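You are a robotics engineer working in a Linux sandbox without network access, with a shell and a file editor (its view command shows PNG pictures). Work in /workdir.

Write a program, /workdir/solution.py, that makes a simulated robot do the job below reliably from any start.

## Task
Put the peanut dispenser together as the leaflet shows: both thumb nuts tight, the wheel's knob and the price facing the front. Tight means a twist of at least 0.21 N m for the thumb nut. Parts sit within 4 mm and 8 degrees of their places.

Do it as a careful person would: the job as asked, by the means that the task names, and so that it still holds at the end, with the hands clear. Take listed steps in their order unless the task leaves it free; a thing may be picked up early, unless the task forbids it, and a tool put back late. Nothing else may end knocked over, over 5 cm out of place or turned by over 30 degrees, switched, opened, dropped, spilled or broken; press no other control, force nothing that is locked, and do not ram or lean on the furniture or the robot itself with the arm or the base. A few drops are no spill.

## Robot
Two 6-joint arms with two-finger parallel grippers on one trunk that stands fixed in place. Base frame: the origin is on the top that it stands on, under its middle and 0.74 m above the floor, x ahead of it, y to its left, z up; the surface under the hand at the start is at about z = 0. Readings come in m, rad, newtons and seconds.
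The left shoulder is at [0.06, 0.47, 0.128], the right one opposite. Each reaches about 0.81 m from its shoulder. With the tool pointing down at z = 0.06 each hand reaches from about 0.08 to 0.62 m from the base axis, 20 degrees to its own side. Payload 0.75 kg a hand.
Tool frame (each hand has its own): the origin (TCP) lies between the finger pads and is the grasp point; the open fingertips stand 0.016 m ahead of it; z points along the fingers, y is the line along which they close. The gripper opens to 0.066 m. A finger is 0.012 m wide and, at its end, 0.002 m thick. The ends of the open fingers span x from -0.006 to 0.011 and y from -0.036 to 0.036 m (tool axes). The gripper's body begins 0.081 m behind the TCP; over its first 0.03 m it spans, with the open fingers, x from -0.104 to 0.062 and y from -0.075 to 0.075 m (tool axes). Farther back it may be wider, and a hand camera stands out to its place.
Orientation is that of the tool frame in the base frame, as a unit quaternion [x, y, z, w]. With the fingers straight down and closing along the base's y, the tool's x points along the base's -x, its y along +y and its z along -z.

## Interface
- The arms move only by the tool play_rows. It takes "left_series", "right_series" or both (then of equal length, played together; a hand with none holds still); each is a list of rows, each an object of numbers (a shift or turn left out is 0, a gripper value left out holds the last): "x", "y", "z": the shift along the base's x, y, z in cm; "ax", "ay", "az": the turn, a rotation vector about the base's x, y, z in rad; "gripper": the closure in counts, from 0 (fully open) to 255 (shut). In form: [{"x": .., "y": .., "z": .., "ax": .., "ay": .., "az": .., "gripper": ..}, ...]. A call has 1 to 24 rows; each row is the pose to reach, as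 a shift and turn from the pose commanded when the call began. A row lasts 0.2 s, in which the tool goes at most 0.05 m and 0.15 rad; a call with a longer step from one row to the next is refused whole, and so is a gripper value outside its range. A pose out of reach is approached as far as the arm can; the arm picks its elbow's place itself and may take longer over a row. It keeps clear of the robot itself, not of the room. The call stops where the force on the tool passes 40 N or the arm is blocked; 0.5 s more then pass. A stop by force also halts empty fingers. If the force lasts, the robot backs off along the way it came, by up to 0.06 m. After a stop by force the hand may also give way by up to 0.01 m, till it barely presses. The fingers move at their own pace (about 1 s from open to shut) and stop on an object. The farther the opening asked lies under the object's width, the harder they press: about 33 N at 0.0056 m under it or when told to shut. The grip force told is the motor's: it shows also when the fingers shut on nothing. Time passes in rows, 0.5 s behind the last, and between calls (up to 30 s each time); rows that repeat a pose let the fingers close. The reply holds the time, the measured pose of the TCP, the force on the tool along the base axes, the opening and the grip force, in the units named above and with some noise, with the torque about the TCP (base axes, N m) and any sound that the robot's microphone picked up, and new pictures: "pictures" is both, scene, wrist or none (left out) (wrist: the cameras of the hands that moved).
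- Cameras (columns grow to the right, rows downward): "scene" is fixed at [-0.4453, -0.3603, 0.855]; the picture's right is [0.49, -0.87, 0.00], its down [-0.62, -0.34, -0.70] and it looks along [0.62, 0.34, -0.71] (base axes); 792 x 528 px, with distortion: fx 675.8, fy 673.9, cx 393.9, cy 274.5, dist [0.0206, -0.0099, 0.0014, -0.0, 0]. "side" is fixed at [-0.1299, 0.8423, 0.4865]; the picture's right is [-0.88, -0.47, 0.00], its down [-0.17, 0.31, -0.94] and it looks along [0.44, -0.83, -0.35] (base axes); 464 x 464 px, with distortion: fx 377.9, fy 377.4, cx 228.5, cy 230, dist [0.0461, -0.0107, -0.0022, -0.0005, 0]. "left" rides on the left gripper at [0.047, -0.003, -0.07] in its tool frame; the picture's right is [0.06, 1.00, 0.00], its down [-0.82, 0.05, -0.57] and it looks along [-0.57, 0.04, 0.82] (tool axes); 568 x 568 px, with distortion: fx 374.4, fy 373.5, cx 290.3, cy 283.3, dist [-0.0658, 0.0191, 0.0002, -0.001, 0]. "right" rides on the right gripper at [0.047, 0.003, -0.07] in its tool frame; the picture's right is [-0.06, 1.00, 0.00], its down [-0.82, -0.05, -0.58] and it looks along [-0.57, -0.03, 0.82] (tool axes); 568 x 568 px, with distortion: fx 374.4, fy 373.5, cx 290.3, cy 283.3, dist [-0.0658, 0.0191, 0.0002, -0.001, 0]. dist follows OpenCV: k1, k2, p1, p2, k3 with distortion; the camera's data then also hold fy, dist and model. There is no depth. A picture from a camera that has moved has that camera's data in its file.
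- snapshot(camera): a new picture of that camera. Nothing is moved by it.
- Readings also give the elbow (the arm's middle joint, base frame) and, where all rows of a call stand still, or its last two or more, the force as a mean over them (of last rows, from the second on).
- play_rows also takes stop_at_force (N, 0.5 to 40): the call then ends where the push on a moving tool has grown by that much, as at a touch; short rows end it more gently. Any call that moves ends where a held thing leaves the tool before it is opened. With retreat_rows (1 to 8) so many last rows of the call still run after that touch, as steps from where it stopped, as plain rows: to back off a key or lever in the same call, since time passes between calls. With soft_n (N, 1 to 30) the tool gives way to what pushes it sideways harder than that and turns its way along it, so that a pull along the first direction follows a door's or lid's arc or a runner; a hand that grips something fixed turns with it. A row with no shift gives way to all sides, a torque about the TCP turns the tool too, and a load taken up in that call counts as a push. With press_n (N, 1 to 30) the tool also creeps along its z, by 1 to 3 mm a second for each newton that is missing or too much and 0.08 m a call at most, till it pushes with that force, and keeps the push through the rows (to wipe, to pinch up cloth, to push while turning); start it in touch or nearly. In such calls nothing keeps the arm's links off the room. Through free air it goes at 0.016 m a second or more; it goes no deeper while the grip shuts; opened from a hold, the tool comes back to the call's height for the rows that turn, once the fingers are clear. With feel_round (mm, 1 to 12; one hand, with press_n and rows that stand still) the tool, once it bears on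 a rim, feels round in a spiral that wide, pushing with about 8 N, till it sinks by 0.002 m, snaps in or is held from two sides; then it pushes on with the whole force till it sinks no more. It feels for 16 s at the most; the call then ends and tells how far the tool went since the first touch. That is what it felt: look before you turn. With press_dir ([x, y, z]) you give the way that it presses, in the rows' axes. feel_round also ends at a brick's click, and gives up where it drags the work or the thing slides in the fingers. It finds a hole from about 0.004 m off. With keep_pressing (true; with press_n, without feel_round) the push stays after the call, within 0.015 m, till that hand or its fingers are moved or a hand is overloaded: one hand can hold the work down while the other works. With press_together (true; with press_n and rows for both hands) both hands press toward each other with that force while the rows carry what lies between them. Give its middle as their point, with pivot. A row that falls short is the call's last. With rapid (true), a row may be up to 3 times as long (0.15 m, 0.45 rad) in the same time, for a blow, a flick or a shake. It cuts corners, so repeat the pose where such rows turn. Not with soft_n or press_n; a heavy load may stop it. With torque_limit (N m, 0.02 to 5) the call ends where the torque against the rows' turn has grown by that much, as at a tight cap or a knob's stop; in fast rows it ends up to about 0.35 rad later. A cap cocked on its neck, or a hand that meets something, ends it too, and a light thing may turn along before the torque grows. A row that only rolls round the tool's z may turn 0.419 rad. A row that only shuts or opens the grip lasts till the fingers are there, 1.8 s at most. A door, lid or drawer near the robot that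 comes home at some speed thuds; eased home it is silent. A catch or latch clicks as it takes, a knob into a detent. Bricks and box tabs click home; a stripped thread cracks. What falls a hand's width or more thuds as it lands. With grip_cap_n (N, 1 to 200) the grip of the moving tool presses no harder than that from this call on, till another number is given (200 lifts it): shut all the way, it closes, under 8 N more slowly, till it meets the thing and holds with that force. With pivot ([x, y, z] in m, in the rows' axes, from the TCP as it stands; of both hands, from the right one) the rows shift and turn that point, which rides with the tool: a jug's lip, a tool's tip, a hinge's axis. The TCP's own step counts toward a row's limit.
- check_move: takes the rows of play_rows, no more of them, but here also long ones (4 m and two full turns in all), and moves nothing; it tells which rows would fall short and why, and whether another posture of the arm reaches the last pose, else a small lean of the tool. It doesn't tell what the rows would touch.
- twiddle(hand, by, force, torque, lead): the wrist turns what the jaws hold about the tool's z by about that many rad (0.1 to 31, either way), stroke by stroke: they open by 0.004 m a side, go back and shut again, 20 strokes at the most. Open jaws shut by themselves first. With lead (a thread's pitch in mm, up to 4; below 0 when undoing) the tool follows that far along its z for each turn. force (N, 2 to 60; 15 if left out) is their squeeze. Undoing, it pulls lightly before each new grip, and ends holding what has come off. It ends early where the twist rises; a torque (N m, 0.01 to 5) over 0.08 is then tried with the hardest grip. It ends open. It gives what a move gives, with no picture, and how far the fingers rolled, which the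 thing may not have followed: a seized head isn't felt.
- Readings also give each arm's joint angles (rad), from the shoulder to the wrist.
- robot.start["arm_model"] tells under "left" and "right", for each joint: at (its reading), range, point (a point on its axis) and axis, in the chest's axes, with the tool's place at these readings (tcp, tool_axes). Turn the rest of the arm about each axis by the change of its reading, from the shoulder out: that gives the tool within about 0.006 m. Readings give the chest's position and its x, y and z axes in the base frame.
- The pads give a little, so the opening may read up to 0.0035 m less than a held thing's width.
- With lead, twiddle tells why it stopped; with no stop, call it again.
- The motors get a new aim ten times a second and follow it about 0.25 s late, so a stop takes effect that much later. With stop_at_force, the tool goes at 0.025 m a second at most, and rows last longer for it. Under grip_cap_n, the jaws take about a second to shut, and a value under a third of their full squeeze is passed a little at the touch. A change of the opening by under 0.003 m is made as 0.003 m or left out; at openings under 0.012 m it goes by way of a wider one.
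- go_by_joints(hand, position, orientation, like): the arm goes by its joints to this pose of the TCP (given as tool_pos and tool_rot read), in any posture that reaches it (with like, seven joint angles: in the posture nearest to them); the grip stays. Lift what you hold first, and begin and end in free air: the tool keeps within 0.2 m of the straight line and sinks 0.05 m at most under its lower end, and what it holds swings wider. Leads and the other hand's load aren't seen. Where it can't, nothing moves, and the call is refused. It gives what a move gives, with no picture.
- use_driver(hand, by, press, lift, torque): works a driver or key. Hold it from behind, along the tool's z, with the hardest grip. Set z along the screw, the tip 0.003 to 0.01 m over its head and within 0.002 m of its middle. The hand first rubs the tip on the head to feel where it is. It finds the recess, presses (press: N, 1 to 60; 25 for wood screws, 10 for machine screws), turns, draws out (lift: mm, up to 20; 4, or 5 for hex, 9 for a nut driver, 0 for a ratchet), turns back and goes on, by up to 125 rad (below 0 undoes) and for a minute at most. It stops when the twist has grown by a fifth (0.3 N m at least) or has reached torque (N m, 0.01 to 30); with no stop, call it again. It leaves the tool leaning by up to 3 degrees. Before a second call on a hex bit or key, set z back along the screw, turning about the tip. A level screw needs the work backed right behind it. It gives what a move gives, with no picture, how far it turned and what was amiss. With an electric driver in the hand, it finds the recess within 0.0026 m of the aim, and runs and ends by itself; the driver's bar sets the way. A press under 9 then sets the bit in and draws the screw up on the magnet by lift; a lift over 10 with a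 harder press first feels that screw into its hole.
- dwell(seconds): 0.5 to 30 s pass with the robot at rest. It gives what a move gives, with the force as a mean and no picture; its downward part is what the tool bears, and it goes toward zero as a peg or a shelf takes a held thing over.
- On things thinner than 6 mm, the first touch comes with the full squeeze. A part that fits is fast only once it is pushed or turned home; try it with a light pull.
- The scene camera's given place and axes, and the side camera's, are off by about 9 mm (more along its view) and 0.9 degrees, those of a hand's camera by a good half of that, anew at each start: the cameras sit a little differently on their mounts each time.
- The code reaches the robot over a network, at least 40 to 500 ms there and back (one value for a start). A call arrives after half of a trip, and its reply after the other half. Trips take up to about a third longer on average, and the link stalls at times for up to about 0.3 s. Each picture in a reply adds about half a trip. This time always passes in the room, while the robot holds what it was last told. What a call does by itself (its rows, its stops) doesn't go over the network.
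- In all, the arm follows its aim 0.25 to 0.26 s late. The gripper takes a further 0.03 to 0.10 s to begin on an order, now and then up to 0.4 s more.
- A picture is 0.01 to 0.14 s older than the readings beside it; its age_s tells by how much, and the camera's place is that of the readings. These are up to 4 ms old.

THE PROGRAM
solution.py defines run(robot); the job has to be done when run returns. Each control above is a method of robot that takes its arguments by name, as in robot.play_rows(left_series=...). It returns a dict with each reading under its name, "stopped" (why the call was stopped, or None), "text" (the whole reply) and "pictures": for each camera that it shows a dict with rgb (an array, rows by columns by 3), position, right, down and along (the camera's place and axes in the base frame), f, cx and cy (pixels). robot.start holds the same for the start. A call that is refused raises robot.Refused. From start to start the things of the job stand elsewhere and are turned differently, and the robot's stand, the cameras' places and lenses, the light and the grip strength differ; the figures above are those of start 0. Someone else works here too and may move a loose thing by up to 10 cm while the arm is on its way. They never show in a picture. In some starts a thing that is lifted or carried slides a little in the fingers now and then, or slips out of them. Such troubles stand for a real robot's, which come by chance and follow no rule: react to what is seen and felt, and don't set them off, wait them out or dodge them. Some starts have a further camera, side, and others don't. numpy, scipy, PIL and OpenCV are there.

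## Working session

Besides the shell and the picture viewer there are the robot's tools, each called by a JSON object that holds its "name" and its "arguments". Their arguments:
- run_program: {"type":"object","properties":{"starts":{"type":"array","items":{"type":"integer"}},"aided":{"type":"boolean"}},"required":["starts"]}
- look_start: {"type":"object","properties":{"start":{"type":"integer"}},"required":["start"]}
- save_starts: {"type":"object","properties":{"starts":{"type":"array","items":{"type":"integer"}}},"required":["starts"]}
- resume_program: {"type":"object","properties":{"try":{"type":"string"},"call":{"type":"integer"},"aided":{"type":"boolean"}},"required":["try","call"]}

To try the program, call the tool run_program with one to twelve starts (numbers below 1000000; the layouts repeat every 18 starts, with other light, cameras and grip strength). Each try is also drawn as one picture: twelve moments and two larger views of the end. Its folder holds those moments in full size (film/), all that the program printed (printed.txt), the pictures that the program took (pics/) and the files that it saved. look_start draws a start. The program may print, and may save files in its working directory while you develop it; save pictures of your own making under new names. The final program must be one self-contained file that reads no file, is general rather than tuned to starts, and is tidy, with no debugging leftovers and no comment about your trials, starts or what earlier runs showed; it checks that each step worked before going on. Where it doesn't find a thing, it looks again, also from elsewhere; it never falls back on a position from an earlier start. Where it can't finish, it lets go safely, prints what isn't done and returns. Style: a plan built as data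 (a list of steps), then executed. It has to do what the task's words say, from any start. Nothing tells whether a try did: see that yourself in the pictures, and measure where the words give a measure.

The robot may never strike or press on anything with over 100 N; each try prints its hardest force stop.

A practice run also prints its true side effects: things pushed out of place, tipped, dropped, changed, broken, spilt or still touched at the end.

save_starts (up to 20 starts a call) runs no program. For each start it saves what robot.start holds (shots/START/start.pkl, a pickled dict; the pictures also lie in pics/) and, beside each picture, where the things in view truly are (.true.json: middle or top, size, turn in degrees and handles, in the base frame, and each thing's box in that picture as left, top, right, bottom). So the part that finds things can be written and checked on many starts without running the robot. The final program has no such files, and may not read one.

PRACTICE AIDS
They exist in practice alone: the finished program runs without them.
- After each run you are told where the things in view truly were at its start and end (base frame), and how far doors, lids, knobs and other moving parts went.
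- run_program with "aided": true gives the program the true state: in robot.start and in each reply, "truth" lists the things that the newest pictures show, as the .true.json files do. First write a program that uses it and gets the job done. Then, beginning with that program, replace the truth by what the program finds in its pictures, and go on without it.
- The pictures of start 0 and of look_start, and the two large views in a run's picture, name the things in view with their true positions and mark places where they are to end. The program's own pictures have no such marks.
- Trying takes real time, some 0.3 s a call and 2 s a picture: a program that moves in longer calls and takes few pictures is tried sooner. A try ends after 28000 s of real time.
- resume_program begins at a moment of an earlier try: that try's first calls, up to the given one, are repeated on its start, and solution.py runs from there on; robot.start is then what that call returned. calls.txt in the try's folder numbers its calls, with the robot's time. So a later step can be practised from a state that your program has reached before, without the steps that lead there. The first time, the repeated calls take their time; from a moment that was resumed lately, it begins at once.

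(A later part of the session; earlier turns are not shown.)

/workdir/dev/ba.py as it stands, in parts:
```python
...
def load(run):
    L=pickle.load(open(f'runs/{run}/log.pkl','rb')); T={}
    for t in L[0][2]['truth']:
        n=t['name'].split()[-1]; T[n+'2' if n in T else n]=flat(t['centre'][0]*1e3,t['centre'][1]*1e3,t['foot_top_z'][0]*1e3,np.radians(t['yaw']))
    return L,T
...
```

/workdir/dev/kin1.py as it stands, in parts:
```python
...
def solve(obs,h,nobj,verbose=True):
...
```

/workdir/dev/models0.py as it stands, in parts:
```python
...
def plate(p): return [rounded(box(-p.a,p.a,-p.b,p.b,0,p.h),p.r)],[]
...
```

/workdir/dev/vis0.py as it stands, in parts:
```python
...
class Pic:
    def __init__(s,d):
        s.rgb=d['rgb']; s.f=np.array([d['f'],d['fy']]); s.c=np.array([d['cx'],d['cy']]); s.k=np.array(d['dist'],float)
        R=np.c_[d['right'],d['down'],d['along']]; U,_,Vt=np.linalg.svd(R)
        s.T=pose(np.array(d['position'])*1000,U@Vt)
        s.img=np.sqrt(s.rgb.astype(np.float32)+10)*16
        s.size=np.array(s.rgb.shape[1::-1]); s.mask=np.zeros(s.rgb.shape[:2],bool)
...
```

```bash
mkdir -p /workdir/src; cd /workdir
cat > src/10_geometry.py <<'EOF'
"""Assembles the peanut dispenser with two soft arms and their hand cameras.

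Every part is known as a small solid model whose edges are fitted to the pictures. Looks at the
dispenser's foot calibrate the arms; looks at the part in the fingers guide each insertion.
Lengths are in mm and angles in rad. A pose is a 4 x 4 matrix, and a twist is a small shift
followed by a rotation vector, both in the pose's own axes.
"""
from dataclasses import dataclass, field
from itertools import product

import cv2
import numpy as np
from scipy.spatial import ConvexHull
from scipy.spatial.transform import Rotation

DEG = np.pi / 180
RANDOM = np.random.default_rng(0)
norm = np.linalg.norm


class Trouble(Exception):
    """Something did not work out; the text says what."""


# ---------------------------------------------------------------- poses

def rot(vector):
    return cv2.Rodrigues(np.asarray(vector, float))[0]


def rotvec(matrix):
    return Rotation.from_matrix(matrix[:3, :3]).as_rotvec()


def pose(place=(0, 0, 0), axes=None):
    result = np.eye(4)
    result[:3, 3] = place
    if axes is not None:
        result[:3, :3] = axes
    return result


def turn(x=0, y=0, z=0):
    return pose(axes=rot((x, y, z)))


def flat(x=0, y=0, z=0, yaw=0):
    return pose((x, y, z), rot((0, 0, yaw)))


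def inv(frame):
    return pose(-frame[:3, :3].T @ frame[:3, 3], frame[:3, :3].T)


def apply(frame, points):
    return np.asarray(points) @ frame[:3, :3].T + frame[:3, 3]


def twist(vector):
    return pose(vector[:3], rot(vector[3:]))


def untwist(frame):
    return np.r_[frame[:3, 3], rotvec(frame)]


def raised(frame, height):
    return pose((0, 0, height)) @ frame


def heading(frame):
    return np.arctan2(frame[1, 0], frame[0, 0])


def lean(frame):
    return np.arccos(np.clip(frame[2, 2], -1, 1))


def wrap(angle, period=2 * np.pi):
    return (angle + period / 2) % period - period / 2


def blend(start, end, share):
    axes = rot(rotvec(end @ inv(start)) * share) @ start[:3, :3]
    return pose(start[:3, 3] + (end[:3, 3] - start[:3, 3]) * share, axes)


def spread(shift, degrees, about=np.eye(4)):
    """Covariance of a twist whose shifts and turns are independent in the frame `about`."""
    sigma = np.r_[np.broadcast_to(shift, 3), np.broadcast_to(degrees, 3) * DEG]
    carry = np.zeros((6, 6))
    carry[:3, :3] = carry[3:, 3:] = about[:3, :3]
    carry[:3, 3:] = np.cross(about[:3, 3], about[:3, :3].T).T
    return carry @ np.diag(sigma ** 2) @ carry.T


EOF
cat > src/20_shapes.py <<'EOF'
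# ---------------------------------------------------------------- solid models

def box(xs, ys, zs):
    return np.array(list(product(xs, ys, zs)), float)


def rect(a, b, z):
    return np.array([(a, b, z), (-a, b, z), (-a, -b, z), (a, -b, z)], float)


def ring(radius, z, x=0, y=0):
    angles = np.arange(24) * np.pi / 12
    return np.c_[x + radius * np.cos(angles), y + radius * np.sin(angles), np.full(24, z)]


def rod(radius, bottom, top, x=0, y=0):
    return np.r_[ring(radius, bottom, x, y), ring(radius, top, x, y)]


def walls(a, b, bottom, top, thick):
    loops = [rect(a - t, b - t, z) for t in (0, thick) for z in (bottom, top)]
    return [np.concatenate([loop[[i, i - 1]] for loop in loops]) for i in range(4)]


def rounded(corners, radius):
    steps = np.arange(4) * np.pi / 6
    octant = np.array([(np.cos(u) * np.cos(v), np.sin(u) * np.cos(v), np.sin(v))
                       for v in steps[:3] for u in steps] + [(0, 0, 1)])
    middle = corners.mean(0)
    return np.concatenate([c + np.sign(c - middle) * radius * (octant - 1) for c in corners])


def along(a, b, step):
    """Points on the line from a to b, each followed by the line's direction."""
    count = max(1, int(norm(b - a) / step))
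    shares = (np.arange(count)[:, None] + 0.5) / count
    return np.c_[a + (b - a) * shares, np.tile((b - a) / norm(b - a), (count, 1))]


class Shape:
    """A union of convex solids, with the edges and drawn outlines that a camera can see on it."""

    def __init__(self, solids, outlines=(), step=1.5):
        self.solids, self.planes = solids, []
        rows = []
        for corners in solids:
            hull = ConvexHull(corners)
            faces = hull.equations
            self.planes.append(faces[np.unique(faces.round(4) + 0.0, axis=0, return_index=True)[1]])
            for f, k in np.ndindex(hull.neighbors.shape):
                g = hull.neighbors[f, k]
                if g > f and faces[f, :3] @ faces[g, :3] < 0.9995:
                    line = along(*corners[np.delete(hull.simplices[f], k)], step)
                    rows.append(np.c_[line, np.tile(np.r_[faces[f, :3], faces[g, :3]], (len(line), 1))])
        rows = np.concatenate(rows)
        rows = [rows[self.is_edge(*np.split(rows, 4, axis=1))]]
        for loop in outlines:
            for a, b in zip(loop, np.roll(loop, 1, axis=0)):
                rows.append(np.pad(along(a, b, step), ((0, 0), (0, 6))))
        self.points, self.tangents, self.side_a, self.side_b = np.split(np.concatenate(rows), 4, axis=1)
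        self.smooth = (self.side_a * self.side_b).sum(1) > 0.83
        self.low, self.high = np.concatenate(solids).min(0), np.concatenate(solids).max(0)
        self.middle = (self.low + self.high) / 2

    def inside(self, points):
        return np.any([(points @ p[:, :3].T + p[:, 3]).max(1) < 1e-6 for p in self.planes], axis=0)

    def is_edge(self, points, tangents, side_a, side_b):
        """Tells the edges of the union from the seams between its solids."""
        out = (side_a + side_b) / norm(side_a + side_b, axis=1, keepdims=True)
        across = np.cross(tangents, out)
        filled = sum(self.inside(points + 0.2 * (np.cos(a) * out + np.sin(a) * across)).astype(int)
                     for a in (np.arange(12) + 0.27) * np.pi / 6)
        smooth = (side_a * side_b).sum(1) > 0.83
        return np.where(smooth, ~self.inside(points + 0.2 * out), (filled != 6) & (filled < 11))

    def hides(self, points, eye, margin=-0.05):
        """Which of the points have a solid between them and the eye."""
        hidden = np.zeros(len(points), bool)
        for planes in self.planes:
            near = points @ planes[:, :3].T + planes[:, 3] - margin
            far = planes[:, :3] @ eye + planes[:, 3] - margin
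            cross = near / np.where(near == far, 1e-9, near - far)
            enter = np.where(near > 0, np.where(far > 0, 2, cross), 0).max(1)
            leave = np.where((near <= 0) & (far > 0), cross, 1).min(1)
            hidden |= enter < leave
        return hidden

    def edges(self, eye):
        """The edge points that are seen from the eye, and their tangents."""
        sight = eye - self.points
        grazing = (sight * self.side_a).sum(1) * (sight * self.side_b).sum(1) < 0
        index = np.flatnonzero(~self.smooth | grazing)
        lifted = self.points[index] + 0.3 * sight[index] / norm(sight[index], axis=1, keepdims=True)
        index = index[~self.hides(lifted, eye)]
        return self.points[index], self.tangents[index]


BOTH = (-1, 1)


def foot_shape():
    solids = [rounded(box((-100, 100), (-70, 70), (2, 14)), 3.5)]
    for s in BOTH:
        solids += [rod(9, 14, 88, 70 * s, 10), rod(3.9, 88, 106.7, 70 * s, 10),
                   box((51 * s, 53.8 * s), (-22.8, 42.8), (14, 18.5))]
        solids += [box((20 * s, 51 * s), (10 + 30 * t, 10 + 32.8 * t), (14, 18.5)) for t in BOTH]
    return Shape(solids + [wall + (-62, -54, 0) for wall in walls(35.8, 8.8, 14, 25.4, 5.1)])


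def dish_shape():
    dividers = [box((23.6 * s, 27.2 * s), (-23.6, 23.6), (3, 18)) for s in BOTH]
    return Shape(walls(50, 29, 0, 18, 5.4) + dividers + [box((-44.6, 44.6), (-23.6, 23.6), (0, 3))])


def bridge_shape():
    arms = [box((29.9 * s, 85 * s), (-14.9, 14.9), (0, 8)) for s in BOTH]
    return Shape(walls(29.9, 29.9, 0, 8, 5.3) + arms, [ring(4.7, 8, 70 * s) for s in BOTH])


def spout_shape():
    funnel = np.r_[rect(16, 16, 0), rect(24, 24, 20), rect(24, 24, 26)]
    return Shape(walls(28, 28, 26, 42, 3.3) + [funnel])


def housing_shape():
    solids = [box((28 * s, 24.8 * s), (-28, 28), (8.5, 50)) for s in BOTH]
    solids += [box((-24.8, 24.8), (28 * s, 24.8 * s), (8.5, 30)) for s in BOTH]
    cheek = ((24.8, 30), (4.9, 30), (4.9, 46), (8, 50), (24.8, 50))
    solids += [np.array([(x * s, y * t, z) for x, z in cheek for y in (24.8, 28)]) for s in BOTH for t in BOTH]
    return Shape(solids + [box((-24, 24), (-24, 24), (0, 8.5))])


def wheel_shape():
    """The axle runs along y, with the knob at its negative end."""
    rounds = [rod(14.3, -48, -38.5), rod(4, -38.5, 31), rod(7, -23, 23)]
    vanes = [apply(turn(y=k * 60 * DEG), box((-19, 19), (-19.2, 19.2), (-1.5, 1.5))) for k in range(3)]
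    return Shape([solid + (0, 0, 17.2) for solid in [apply(turn(x=-90 * DEG), r) for r in rounds] + vanes])


def hopper_shape():
    body = np.r_[rect(60, 28, 108), rect(60, 28, 48.2), rect(24, 28, 8)]
    labels = [np.array([(x, 28 * s, z) for x, z in ((-40, 63.7), (40, 63.7), (40, 91.4), (-40, 91.4))]) for s in BOTH]
    return Shape([body, box((-24, 24), (-24, 24), (0, 8))], labels + [rect(57, 25, 108)])


def lid_shape():
    return Shape([rounded(box((-61, 61), (-29, 29), (7, 11)), 1.2), box((-56, 56), (-24, 24), (0, 7)),
                  rod(7, 11, 22), rod(11.4, 22, 34)])


def board_shape():
    rests = [box((41 * s, 51 * s), (-52, 8), (6, 18)) for s in BOTH]
    return Shape([box((-100, 100), (-62.5, 62.5), (0, 6)), box((-40, 40), (38, 57), (6, 18))] + rests)


SHAPES = {
    "foot": foot_shape(),
    "dish": dish_shape(),
    "cup": Shape([np.r_[ring(22.2, 0), ring(22.7, 40)]]),
    "bridge": bridge_shape(),
    "nut": Shape([rod(14.8, 3, 15)], [ring(4.1, 15)]),
    "spout": spout_shape(),
    "housing": housing_shape(),
    "wheel": wheel_shape(),
    "hopper": hopper_shape(),
    "lid": lid_shape(),
    "plate": Shape([rounded(box((-30, 30), (-3, 3), (0, 42)), 1.5)]),
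    "board": board_shape(),
    "case": Shape([box((-100, 100), (-75, 75), (0, 130))], step=4),
    "leaflet": Shape([np.array([(x, y, z) for x in (-210, 210)
                                for y, z in ((-96, 0), (-93, 0), (40, 265), (43, 265))], float)], step=4),
}


class Fingers:
    """The two fingers in the tool frame at a given opening: their outline and the view they block."""

    OUTLINE = np.array([[(-2, 0, 16), (-17, 4.2, -26)], [(-2, 0, 16), (7.8, 0, 16)], [(7.8, 2, 16), (16.6, 19.8, -26)]])
    BODY = np.array([(-2, 0, 16), (7.8, 0, 16), (7.8, 2, 16), (-2, 2, 16), (-27, 7, -54), (-22, 28, -54),
                     (30, 5.6, -42), (20, 26.5, -42), (34, 7, -54), (33, 29, -50), (33, 7, -62), (33, 29, -62)])

    def __init__(self, opening):
        self.opening = opening
        self.middle = np.array([3, 0, 10.0])

    def side(self, points, sign):
        return (points + (0, self.opening / 2, 0)) * (1, sign, 1)

    def edges(self, eye):
        lines = np.concatenate([along(*self.side(ends, s), 1.2)[1:] for s in BOTH for ends in self.OUTLINE])
        return lines[:, :3], lines[:, 3:]

    def bodies(self):
        return [self.side(self.BODY, s) for s in BOTH]


EOF
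cat > src/30_vision.py <<'EOF'
# ---------------------------------------------------------------- pictures and edge fitting

class Picture:
    """A camera picture with its lens. `frame` is the camera's pose in the base frame."""

    def __init__(self, data):
        self.rgb = data["rgb"]
        self.focal, self.centre = np.array([data["f"], data["fy"]]), np.array([data["cx"], data["cy"]])
        self.dist = np.array(data["dist"], float)
        axes = Rotation.from_matrix(np.c_[data["right"], data["down"], data["along"]]).as_matrix()
        self.frame = pose(np.array(data["position"]) * 1000, axes)
        self.tone = np.sqrt(self.rgb.astype(np.float32) + 10) * 16
        self.size = np.array(self.rgb.shape[1::-1])
        self.blocked = np.zeros(self.rgb.shape[:2], np.uint8)

    def project(self, points):
        """Pixels of points that are given in the camera's frame."""
        xy = points[..., :2] / np.maximum(points[..., 2:], 1)
        r2, k = np.minimum((xy * xy).sum(-1, keepdims=True), 2.0), self.dist
        bent = xy * (1 + k[0] * r2 + k[1] * r2 * r2) + 2 * k[[2, 3]] * xy[..., :1] * xy[..., 1:]
        return (bent + k[[3, 2]] * (r2 + 2 * xy * xy)) * self.focal + self.centre

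    def rays(self, pixels):
        """Directions in the camera's frame in which the pixels look."""
        lens = np.array([[self.focal[0], 0, self.centre[0]], [0, self.focal[1], self.centre[1]], [0, 0, 1]])
        xy = cv2.undistortPoints(np.array(pixels, float).reshape(-1, 1, 2), lens, self.dist).reshape(-1, 2)
        return np.c_[xy, np.ones(len(xy))]

    def block(self, corners):
        """Marks what a convex body, given in the camera's frame, covers."""
        pairs = corners[np.array(np.triu_indices(len(corners), 1)).T]
        points = np.concatenate([pairs[:, 0] + (pairs[:, 1] - pairs[:, 0]) * s for s in np.linspace(0, 1, 25)])
        points = points[norm(points[:, :2], axis=1) < 1.4 * points[:, 2]]
        outline = cv2.convexHull(self.project(points).round().astype(np.int32))
        cv2.fillConvexPoly(self.blocked, outline, 1)
        cv2.polylines(self.blocked, [outline], True, 1, 9)

    def shows(self, pixels):
        index = np.clip(pixels, 0, self.size - 1).astype(int)
        within = ((pixels > 3) & (pixels < self.size - 4)).all(-1)
        return within & (self.blocked[index[..., 1], index[..., 0]] == 0)

    def steps(self, pixels, normals, reach, count):
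        """Along each normal, the offsets and the strengths of the strongest steps in colour."""
        offsets = np.arange(-reach - 1.5, reach + 1.6, 0.5)
        spots = pixels[:, None] + offsets[:, None] * normals[:, None]
        sideways = normals[:, None, ::-1] * (1, -1)
        colours = sum(cv2.remap(self.tone, (spots + k * sideways).astype(np.float32), None, cv2.INTER_LINEAR,
                                borderMode=cv2.BORDER_REPLICATE) for k in range(-2, 3)) / 5
        slope = norm(colours[:, 4:] - colours[:, :-4] + colours[:, 3:-1] - colours[:, 1:-3], axis=2) / 3
        before, here, after = slope[:, :-2], slope[:, 1:-1], slope[:, 2:]
        strength = ((here >= before) & (here > after) & self.shows(spots[:, 3:-3])) * here ** 2 / (here ** 2 + 25)
        exact = offsets[3:-3] + 0.25 * (before - after) / np.minimum(before - 2 * here + after, -1e-6)
        best = np.argsort(-strength, axis=1)[:, :count]
        return np.take_along_axis(exact, best, 1), np.take_along_axis(strength, best, 1)


class Group:
    """Shapes at fixed poses to each other, fitted as one."""

    def __init__(self, members):
        self.members = members

    def edges(self, eye):
        found = []
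        for shape, frame in self.members:
            points, tangents = shape.edges(apply(inv(frame), eye))
            points, tangents = apply(frame, points), tangents @ frame[:3, :3].T
            others = [member for member in self.members if member[1] is not frame]
            seen = ~hidden(points, eye, others, -0.8)
            found.append(np.c_[points, tangents][seen])
        found = np.concatenate(found)
        return found[:, :3], found[:, 3:]


def hidden(points, eye, screens, margin):
    result = np.zeros(len(points), bool)
    for shape, frame in screens:
        result |= shape.hides(apply(inv(frame), points), apply(inv(frame), eye), margin)
    return result


def outline(picture, shape, frame, screens=(), most=900):
    """A shape's visible edge points with their pixels and normals; poses are in the camera's frame."""
    points, tangents = shape.edges(inv(frame)[:3, 3])
    placed = apply(frame, points)
    pixels = picture.project(placed)
    ways = picture.project(placed + tangents @ frame[:3, :3].T) - pixels
    lengths = norm(ways, axis=1)
    index = np.flatnonzero(picture.shows(pixels) & (placed[:, 2] > 15) & (lengths * placed[:, 2] > 0.3 * picture.focal[0]))
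    index = index[~hidden(placed[index], np.zeros(3), screens, 0.8)]
    index = index[::1 + len(index) // most]
    return points[index], pixels[index], ways[index, ::-1] * (-1, 1) / lengths[index, None]


@dataclass
class Fit:
    frame: np.ndarray
    doubt: np.ndarray
    score: float = 0.0
    count: int = 0


def fit(picture, shape, guess, doubt, screens=()):
    """Moves a shape from a guessed pose in the camera's frame till its edges lie on the picture's.

    Many starts are drawn from the guess's covariance `doubt`, and the best one is polished. The
    score is the share of the visible edge points that meet a clear step in colour.
    """
    frame, prior = guess, np.linalg.inv(doubt)
    for width, starts, most in ((1.0, 64, 260), (0.1, 32, 320), (0.0, 1, 900)):
        points, pixels, normals = outline(picture, shape, frame, screens, most)
        if len(points) < 12:
            return Fit(guess, doubt)
        placed = apply(frame, points)
        pull = np.c_[normals, -(normals * placed[:, :2]).sum(1) / placed[:, 2]] * picture.focal[0] / placed[:, 2:]
        pull = pull @ frame[:3, :3]
        slopes = np.c_[pull, np.cross(points, pull)]
        squares = (slopes[:, :, None] * slopes[:, None]).reshape(-1, 36)
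        scatter = np.sqrt(((slopes @ doubt) * slopes).sum(1).mean() * width)
        offsets, strengths = picture.steps(pixels, normals, int(np.clip(2.5 * scatter, 4, 50)), 6 if width else 3)
        moves = RANDOM.multivariate_normal(np.zeros(6), doubt * width, starts, check_valid="ignore")
        moves[0] = 0
        moved = untwist(inv(guess) @ frame)
        for blur in np.geomspace(max(1.2, 0.4 * scatter), 0.8, 10):
            misses = offsets - (moves @ slopes.T)[..., None]
            votes = strengths * np.exp(-0.5 * (misses / blur) ** 2)
            total = votes.sum(2)
            weights = total / (total + 0.15) * min(1, 150 / len(points)) / blur ** 2
            certainty = (weights @ squares).reshape(-1, 6, 6) + prior
            drive = (weights * (votes * misses).sum(2) / (total + 1e-9)) @ slopes - (moves + moved) @ prior
            moves = moves + np.linalg.solve(certainty, drive[..., None])[..., 0]
        scores = votes.max(2).mean(1)
        best = np.argmax(scores - 0.004 * (((moves + moved) @ prior) * (moves + moved)).sum(1))
        frame = frame @ twist(moves[best])
    return Fit(frame, np.linalg.inv(certainty[best]), float(scores[best]), len(points))


def fit_fingers(picture, guess, opening):
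    """Finds the tool frame in a hand camera's frame from the dark outline of the open fingers."""
    fingers = Fingers(opening)
    points, pixels, normals = outline(picture, fingers, guess)
    cores = picture.project(apply(guess, np.sign(points[:, 1:2]) * (0, opening / 2 + 8, 0) + (5, 0, -10)))
    inward = normals * np.sign(((cores - pixels) * normals).sum(1))[:, None]
    dark = (cv2.GaussianBlur(picture.rgb.max(2), (0, 0), 1) < 75).astype(np.float32)
    shifts = box(np.arange(-18, 18.1, 1.5), np.arange(-18, 18.1, 1.5), np.arange(-18, 18.1, 2))
    spots = picture.project(apply(guess, points[::2]) + shifts[:, None])
    contrast = sum(np.sign(k) * cv2.remap(dark, (spots + k * inward[::2]).astype(np.float32), None, cv2.INTER_LINEAR)
                   for k in (-9, -4, 4, 9))
    guess = pose(shifts[contrast.mean(1).argmax()]) @ guess
    return fit(picture, fingers, guess, spread(2, 0.5))


EOF
cat > src/40_arm.py <<'EOF'
# ---------------------------------------------------------------- the arms

UPPER_ARM, ELBOW_BEND, FOREARM, HAND = np.hypot(300, 60), np.arctan2(60, 300), 300.0, 199.7
REACH = UPPER_ARM + FOREARM - 9
LOWEST = np.array([-2.9, -1.5, 0.45, -1.5, 0.3, -2.98])
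HIGHEST = np.array([2.9, 1.17, 2.85, 1.5, 2.13, 2.98])
DOWN = pose(axes=np.diag([-1.0, 1, -1]))
OPEN = 66.0
SLACK = np.array([0.004, 0.008, 0.005, 0.005, 0.005, 0.009])
CALIBRATION_SIGMA = np.r_[np.full(6, 1.7 * DEG), np.array([0.1, 0.2, 0.6, 0.6]) * DEG, [0.8] * 3, [0.4 * DEG] * 3]


def hand_spheres(opening):
    """Spheres (x, y, z, radius) in the tool frame that cover the hand; the first 24 are its fingers."""
    finger = [(0, 1.5, 14, 2), (6, 1.5, 14, 2), (-1, 3, 8, 3.5), (7, 3, 8, 3.5), (-3, 5.5, 0, 5.5), (8, 5.5, 0, 5.5),
              (-5, 8.5, -12, 8), (11, 8.5, -12, 8), (-9, 13, -30, 12), (14, 13, -30, 12),
              (-13, 18, -53, 16), (18, 18, -53, 16)]
    spheres = [(x, s * (y + opening / 2), z, r) for s in BOTH for x, y, z, r in finger]
    spheres += [(x, y, -96, 18) for x in (-13, 13) for y in range(-66, 67, 22)]
    spheres += [(50, 0, -78, 18), (-55, 0, -130, 25)] + [(-82, y, -128, 29) for y in (-8, 8)]
    return np.array(spheres + [(0, 0, z, 40) for z in (-125, -160, -200)], float)


class Arm:
    """One arm: its kinematics, its errors as learnt from pictures, and its moves.

    Joint angles are those of the motors. `tool` and `joints_for` go between them and the true pose.
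    """

    def __init__(self, robot, side):
        self.robot, self.side = robot, side
        start = robot.start
        self.shoulder = (np.array(start["arm_model"][side]["point"][1]) + start["chest position"]) * 1000
        self.errors = np.zeros(len(CALIBRATION_SIGMA))
        self.read(start)
        self.aim = self.joints.copy()
        self.lag = np.outer(SLACK, BOTH)
        self.stated_mount = inv(self.forward(self.joints)) @ Picture(start["pictures"][side]).frame
        self.mount = None
        self.load = None

    def read(self, reply):
        self.reply = reply
        self.opening = reply[self.side + "_width"] * 1000
        axes = Rotation.from_quat(reply[self.side + "_tool_rot"]).as_matrix()
        self.joints = self.inverse(pose(np.array(reply[self.side + "_tool_pos"]) * 1000, axes))

    # Kinematics

    def links(self, q):
        """Poses of the upper arm, the forearm at the elbow, the wrist and the tool."""
        upper = pose(self.shoulder, rot((0, 0, q[0])) @ rot((0, q[1], 0)))
        fore = upper @ pose((60, 0, 300), rot((0, q[2], 0)))
        wrist = fore @ pose((0, 0, FOREARM), rot((0, 0, q[3])) @ rot((0, q[4], 0)))
        return upper, fore, wrist, wrist @ flat(z=HAND, yaw=q[5])

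    def forward(self, q):
        return self.links(q)[3]

    def inverse(self, frame):
        wrist = frame[:3, 3] - frame[:3, 2] * HAND - self.shoulder
        span = np.clip(norm(wrist), 50, UPPER_ARM + FOREARM - 0.01)
        waist, slope = np.arctan2(wrist[1], wrist[0]), np.arctan2(norm(wrist[:2]), wrist[2])
        upper = slope - np.arccos((UPPER_ARM ** 2 + span ** 2 - FOREARM ** 2) / (2 * UPPER_ARM * span)) - ELBOW_BEND
        fore = slope + np.arccos((FOREARM ** 2 + span ** 2 - UPPER_ARM ** 2) / (2 * FOREARM * span))
        rest = (rot((0, 0, waist)) @ rot((0, fore, 0))).T @ frame[:3, :3]
        return np.array([waist, upper, fore - upper, np.arctan2(rest[1, 2], rest[0, 2]), lean(rest),
                         np.arctan2(rest[2, 1], -rest[2, 0])])

    @staticmethod
    def bend(q, errors):
        """How far the joints truly stand from their motors: a zero offset, and sag under gravity."""
        pitch, weight = q[1] + q[2], 0.63
        forearm_roll = weight * np.sin(pitch) * np.sin(q[4]) * -np.sin(q[3])
        wrist = weight * (np.sin(pitch) * np.cos(q[4]) * np.cos(q[3]) + np.cos(pitch) * np.sin(q[4]))
        elbow = 3.4 * np.sin(pitch)
        torques = np.array([6.2 * np.sin(q[1] + ELBOW_BEND) + elbow, elbow, forearm_roll, wrist])
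        return errors[:6] + np.r_[0, errors[6:10] * torques, 0]

    def tool(self, q=None, errors=None):
        q = self.joints if q is None else q
        errors = self.errors if errors is None else errors
        return self.forward(q + self.bend(q, errors)) @ twist(errors[10:])

    def joints_for(self, frame):
        q = self.inverse(frame @ inv(twist(self.errors[10:])))
        return q - self.bend(q, self.errors)

    def ease(self, frame):
        """How far the pose lies within the arm's limits, in rad; below zero it is out of reach."""
        if norm(frame[:3, 3] - frame[:3, 2] * HAND - self.shoulder) > REACH:
            return -1.0
        q = self.joints_for(frame)
        return min((q - LOWEST).min(), (HIGHEST - q).min())

    def spheres(self, frame, opening, whole=True):
        """Spheres in the base frame that cover the hand at this pose, and with `whole` the forearm."""
        hand = hand_spheres(opening)
        hand[:, :3] = apply(frame, hand[:, :3])
        if not whole:
            return hand
        fore = self.links(self.inverse(frame))[1]
        return np.r_[hand, np.c_[apply(fore, box([0], [0], range(0, 300, 45))), np.full(7, 42)]]

    # Moves

    def play(self, aims, pace=1.0, rest=0, closure=None, **options):
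        """Commands the joint angles in turn; `pace` is the share of the top speed."""
        poses, last = [], self.aim
        for aim in aims:
            step = untwist(inv(self.forward(last)) @ self.forward(aim))
            count = int(max(norm(step[:3]) / 42, norm(step[3:]) / 0.125) / pace) + 1
            poses += [last + (aim - last) * k / count for k in range(1, count + 1)]
            last = aim
        poses += [last] * rest
        while poses:
            batch, poses = poses[:22], poses[22:]
            start, rows = self.forward(self.aim), []
            for end in map(self.forward, batch):
                values = np.r_[(end - start)[:3, 3] / 10, rotvec(end @ inv(start))]
                rows.append(dict(zip(("x", "y", "z", "ax", "ay", "az"), values.tolist())))
                if closure is not None:
                    rows[-1]["gripper"] = closure
            self.read(self.robot.play_rows(**{self.side + "_series": rows}, **options))
            self.aim = batch[-1].copy()
            if self.reply["stopped"] or "out of reach" in self.reply["text"]:
                self.aim = self.joints.copy()
                notes = [line for line in self.reply["text"].splitlines() if "out of reach" in line]
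                raise Trouble(f"the {self.side} arm stopped: {self.reply['stopped'] or notes[0]}")

    def glide(self, goal, pace=0.5, rest=0):
        """Moves the tool on a straight line."""
        start = self.tool()
        step = untwist(inv(start) @ goal)
        count = int(max(norm(step[:3]) / 42, norm(step[3:]) / 0.125) / pace) + 1
        self.play([self.joints_for(blend(start, goal, k / count)) for k in range(1, count + 1)], 1.0, rest)

    def grip(self, opening):
        closure = int(np.clip(round(255 * (1 - opening / OPEN)), 0, 255))
        self.play([self.aim], rest=3, closure=closure)

    def nudge(self, goal, point, shift_tolerance, turn_tolerance, lead=0.012):
        """One correction toward the goal that makes up for each joint's friction.

        The wrist sticks and jumps, so it is left alone once it is within the tolerance, and the
        three large joints bring `point`, given in the tool frame, to its place.
        """
        wanted = self.joints_for(goal)
        wanted[3:] = np.where(abs(wanted - self.joints)[3:] > turn_tolerance, wanted[3:], self.joints[3:])
        spot = apply(self.tool(wanted), point)
        levers = np.array([apply(self.tool(wanted + 1e-4 * unit), point) - spot for unit in np.eye(6)[:3]]).T / 1e-4
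        wanted[:3] += np.linalg.solve(levers, apply(goal, point) - spot)
        steps = wanted - self.joints
        driven = np.flatnonzero(abs(steps) > np.r_[0.45 * shift_tolerance / norm(levers, axis=0), [1e-9] * 3])
        ways = (steps[driven] > 0).astype(int)
        aim = self.aim.copy()
        aim[driven] = wanted[driven] + self.lag[driven, ways]
        self.play([aim], 0.3)
        limit = SLACK[driven] * 2 + lead
        self.lag[driven, ways] = np.clip((self.aim - self.joints)[driven], -limit, limit)

    def miss(self, goal, point):
        """How far `point` of the tool is from where the goal wants it, and the largest wrist error."""
        return apply(goal, point) - apply(self.tool(), point), abs(self.joints_for(goal) - self.joints)[3:].max()

    def settle(self, goal, point, shift_tolerance, turn_tolerance, height_tolerance=1.0, tries=14):
        for _ in range(tries):
            shift, angle = self.miss(goal, point)
            if norm(shift[:2]) < shift_tolerance and abs(shift[2]) < height_tolerance and angle < 1.3 * turn_tolerance:
                return True
            self.nudge(goal, point, shift_tolerance, turn_tolerance)
        return False

    def look(self):
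        """A new picture of the hand's camera, with the joint angles that it was taken at."""
        picture = Picture(self.robot.snapshot(camera=self.side)["pictures"][self.side])
        picture.arm, picture.joints = self, self.joints
        if self.mount is None:
            found = fit_fingers(picture, inv(self.stated_mount), self.opening)
            if found.score < 0.75:
                return None
            self.mount = inv(found.frame)
        for body in Fingers(self.opening).bodies():
            picture.block(apply(inv(self.mount), body))
        picture.frame = self.tool() @ self.mount
        return picture


EOF
python3 - <<'EOF'
import pickle,numpy as np
d=pickle.load(open('/workdir/shots/0/start.pkl','rb'))
print(d['arm_model']['left']['point'][1],d['chest position'])
EOF
```

```text
[0.06, 0.47, 0.0] [0.0001, 0.0001, 0.1279]
```

```bash
cd /workdir && ls -la . src dev v runs | head -120
```

```text
.:
total 48
drwxr-xr-x  9 agent agent 4096 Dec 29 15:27 .
drwxr-xr-x 22 root  root  4096 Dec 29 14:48 ..
drwxr-xr-x  2 agent agent 4096 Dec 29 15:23 dev
drwxr-xr-x  2 agent agent 4096 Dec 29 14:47 pics
drwxr-xr-x  7 agent agent 4096 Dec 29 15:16 runs
drwxr-xr-x 20 agent agent 4096 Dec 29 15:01 shots
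-rw-r--r--  1 agent agent 5331 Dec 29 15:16 solution.py
drwxr-xr-x  2 agent agent 4096 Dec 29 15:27 src
drwxr-xr-x  3 agent agent 4096 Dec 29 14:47 start0
drwxr-xr-x  2 agent agent 4096 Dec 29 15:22 v

dev:
total 80
drwxr-xr-x 2 agent agent  4096 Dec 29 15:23 .
drwxr-xr-x 9 agent agent  4096 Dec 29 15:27 ..
-rw-r--r-- 1 agent agent  2781 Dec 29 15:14 ba.py
-rw-r--r-- 1 agent agent   811 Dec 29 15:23 ba2.py
-rw-r--r-- 1 agent agent  1596 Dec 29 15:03 base0.py
-rw-r--r-- 1 agent agent  3527 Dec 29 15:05 base1.py
-rw-r--r-- 1 agent agent   587 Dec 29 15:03 e1.py
-rw-r--r-- 1 agent agent   992 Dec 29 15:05 e2.py
-rw-r--r-- 1 agent agent  1804 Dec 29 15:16 e3.py
-rw-r--r-- 1 agent agent   472 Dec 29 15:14 fing0.py
-rw-r--r-- 1 agent agent  3597 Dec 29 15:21 fing1.py
-rw-r--r-- 1 agent agent   795 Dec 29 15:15 kin0.py
-rw-r--r-- 1 agent agent  2379 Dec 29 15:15 kin1.py
-rw-r--r-- 1 agent agent   542 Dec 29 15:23 kin2.py
-rw-r--r-- 1 agent agent  3251 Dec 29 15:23 models0.py
-rw-r--r-- 1 agent agent   911 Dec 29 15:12 mont.py
-rw-r--r-- 1 agent agent   484 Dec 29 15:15 ov.py
-rw-r--r-- 1 agent agent 10193 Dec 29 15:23 vis0.py

runs:
total 28
drwxr-xr-x 7 agent agent 4096 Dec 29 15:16 .
drwxr-xr-x 9 agent agent 4096 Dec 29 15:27 ..
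drwxr-xr-x 3 agent agent 4096 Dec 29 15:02 002_start2
drwxr-xr-x 4 agent agent 4096 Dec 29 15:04 003_start2
drwxr-xr-x 4 agent agent 4096 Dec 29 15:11 004_start2
drwxr-xr-x 4 agent agent 4096 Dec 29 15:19 005_start2
drwxr-xr-x 4 agent agent 4096 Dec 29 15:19 005_start20

src:
total 48
drwxr-xr-x 2 agent agent 4096 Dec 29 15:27 .
drwxr-xr-x 9 agent agent 4096 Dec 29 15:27 ..
-rw-r--r-- 1 agent agent 2493 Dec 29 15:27 10_geometry.py
-rw-r--r-- 1 agent agent 8610 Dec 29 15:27 20_shapes.py
-rw-r--r-- 1 agent agent 8200 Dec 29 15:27 30_vision.py
-rw-r--r-- 1 agent agent 9616 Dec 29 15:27 40_arm.py

v:
total 32508
drwxr-xr-x 2 agent agent     4096 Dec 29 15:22 .
drwxr-xr-x 9 agent agent     4096 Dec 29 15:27 ..
-rw-r--r-- 1 agent agent   292647 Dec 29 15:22 a.jpg
-rw-r--r-- 1 agent agent  1417800 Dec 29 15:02 a.png
-rw-r--r-- 1 agent agent   403830 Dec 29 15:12 b.jpg
-rw-r--r-- 1 agent agent   396018 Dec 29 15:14 board.jpg
-rw-r--r-- 1 agent agent     1531 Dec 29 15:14 board.pkl
-rw-r--r-- 1 agent agent   209394 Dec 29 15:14 bridge.jpg
-rw-r--r-- 1 agent agent     1413 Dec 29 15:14 bridge.pkl
-rw-r--r-- 1 agent agent    90413 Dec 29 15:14 cup.jpg
-rw-r--r-- 1 agent agent     1312 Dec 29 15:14 cup.pkl
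-rw-r--r-- 1 agent agent   311042 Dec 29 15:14 dish.jpg
-rw-r--r-- 1 agent agent     1406 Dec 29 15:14 dish.pkl
-rw-r--r-- 1 agent agent     2994 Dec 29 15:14 fmask_left.png
-rw-r--r-- 1 agent agent     3241 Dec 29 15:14 fmask_right.png
-rw-r--r-- 1 agent agent   318933 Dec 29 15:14 foot.jpg
-rw-r--r-- 1 agent agent     1550 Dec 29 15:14 foot.pkl
-rw-r--r-- 1 agent agent 27296124 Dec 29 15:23 foot2.pkl
-rw-r--r-- 1 agent agent   236982 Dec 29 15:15 hopper.jpg
-rw-r--r-- 1 agent agent     1507 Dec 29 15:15 hopper.pkl
-rw-r--r-- 1 agent agent   188223 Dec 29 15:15 housing.jpg
-rw-r--r-- 1 agent agent     1461 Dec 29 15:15 housing.pkl
-rw-r--r-- 1 agent agent   167597 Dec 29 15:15 lid.jpg
-rw-r--r-- 1 agent agent     1460 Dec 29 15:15 lid.pkl
-rw-r--r-- 1 agent agent    40348 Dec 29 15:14 nut.jpg
-rw-r--r-- 1 agent agent     1302 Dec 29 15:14 nut.pkl
-rw-r--r-- 1 agent agent   111126 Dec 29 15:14 plate.jpg
-rw-r--r-- 1 agent agent     1294 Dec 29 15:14 plate.pkl
-rw-r--r-- 1 agent agent   492715 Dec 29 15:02 scenes0.jpg
-rw-r--r-- 1 agent agent   448835 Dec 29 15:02 scenes1.jpg
-rw-r--r-- 1 agent agent   451610 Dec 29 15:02 scenes2.jpg
-rw-r--r-- 1 agent agent   191959 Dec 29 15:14 spout.jpg
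-rw-r--r-- 1 agent agent     1228 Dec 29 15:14 spout.pkl
-rw-r--r-- 1 agent agent   121308 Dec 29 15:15 wheel.jpg
-rw-r--r-- 1 agent agent     1468 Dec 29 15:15 wheel.pkl
```

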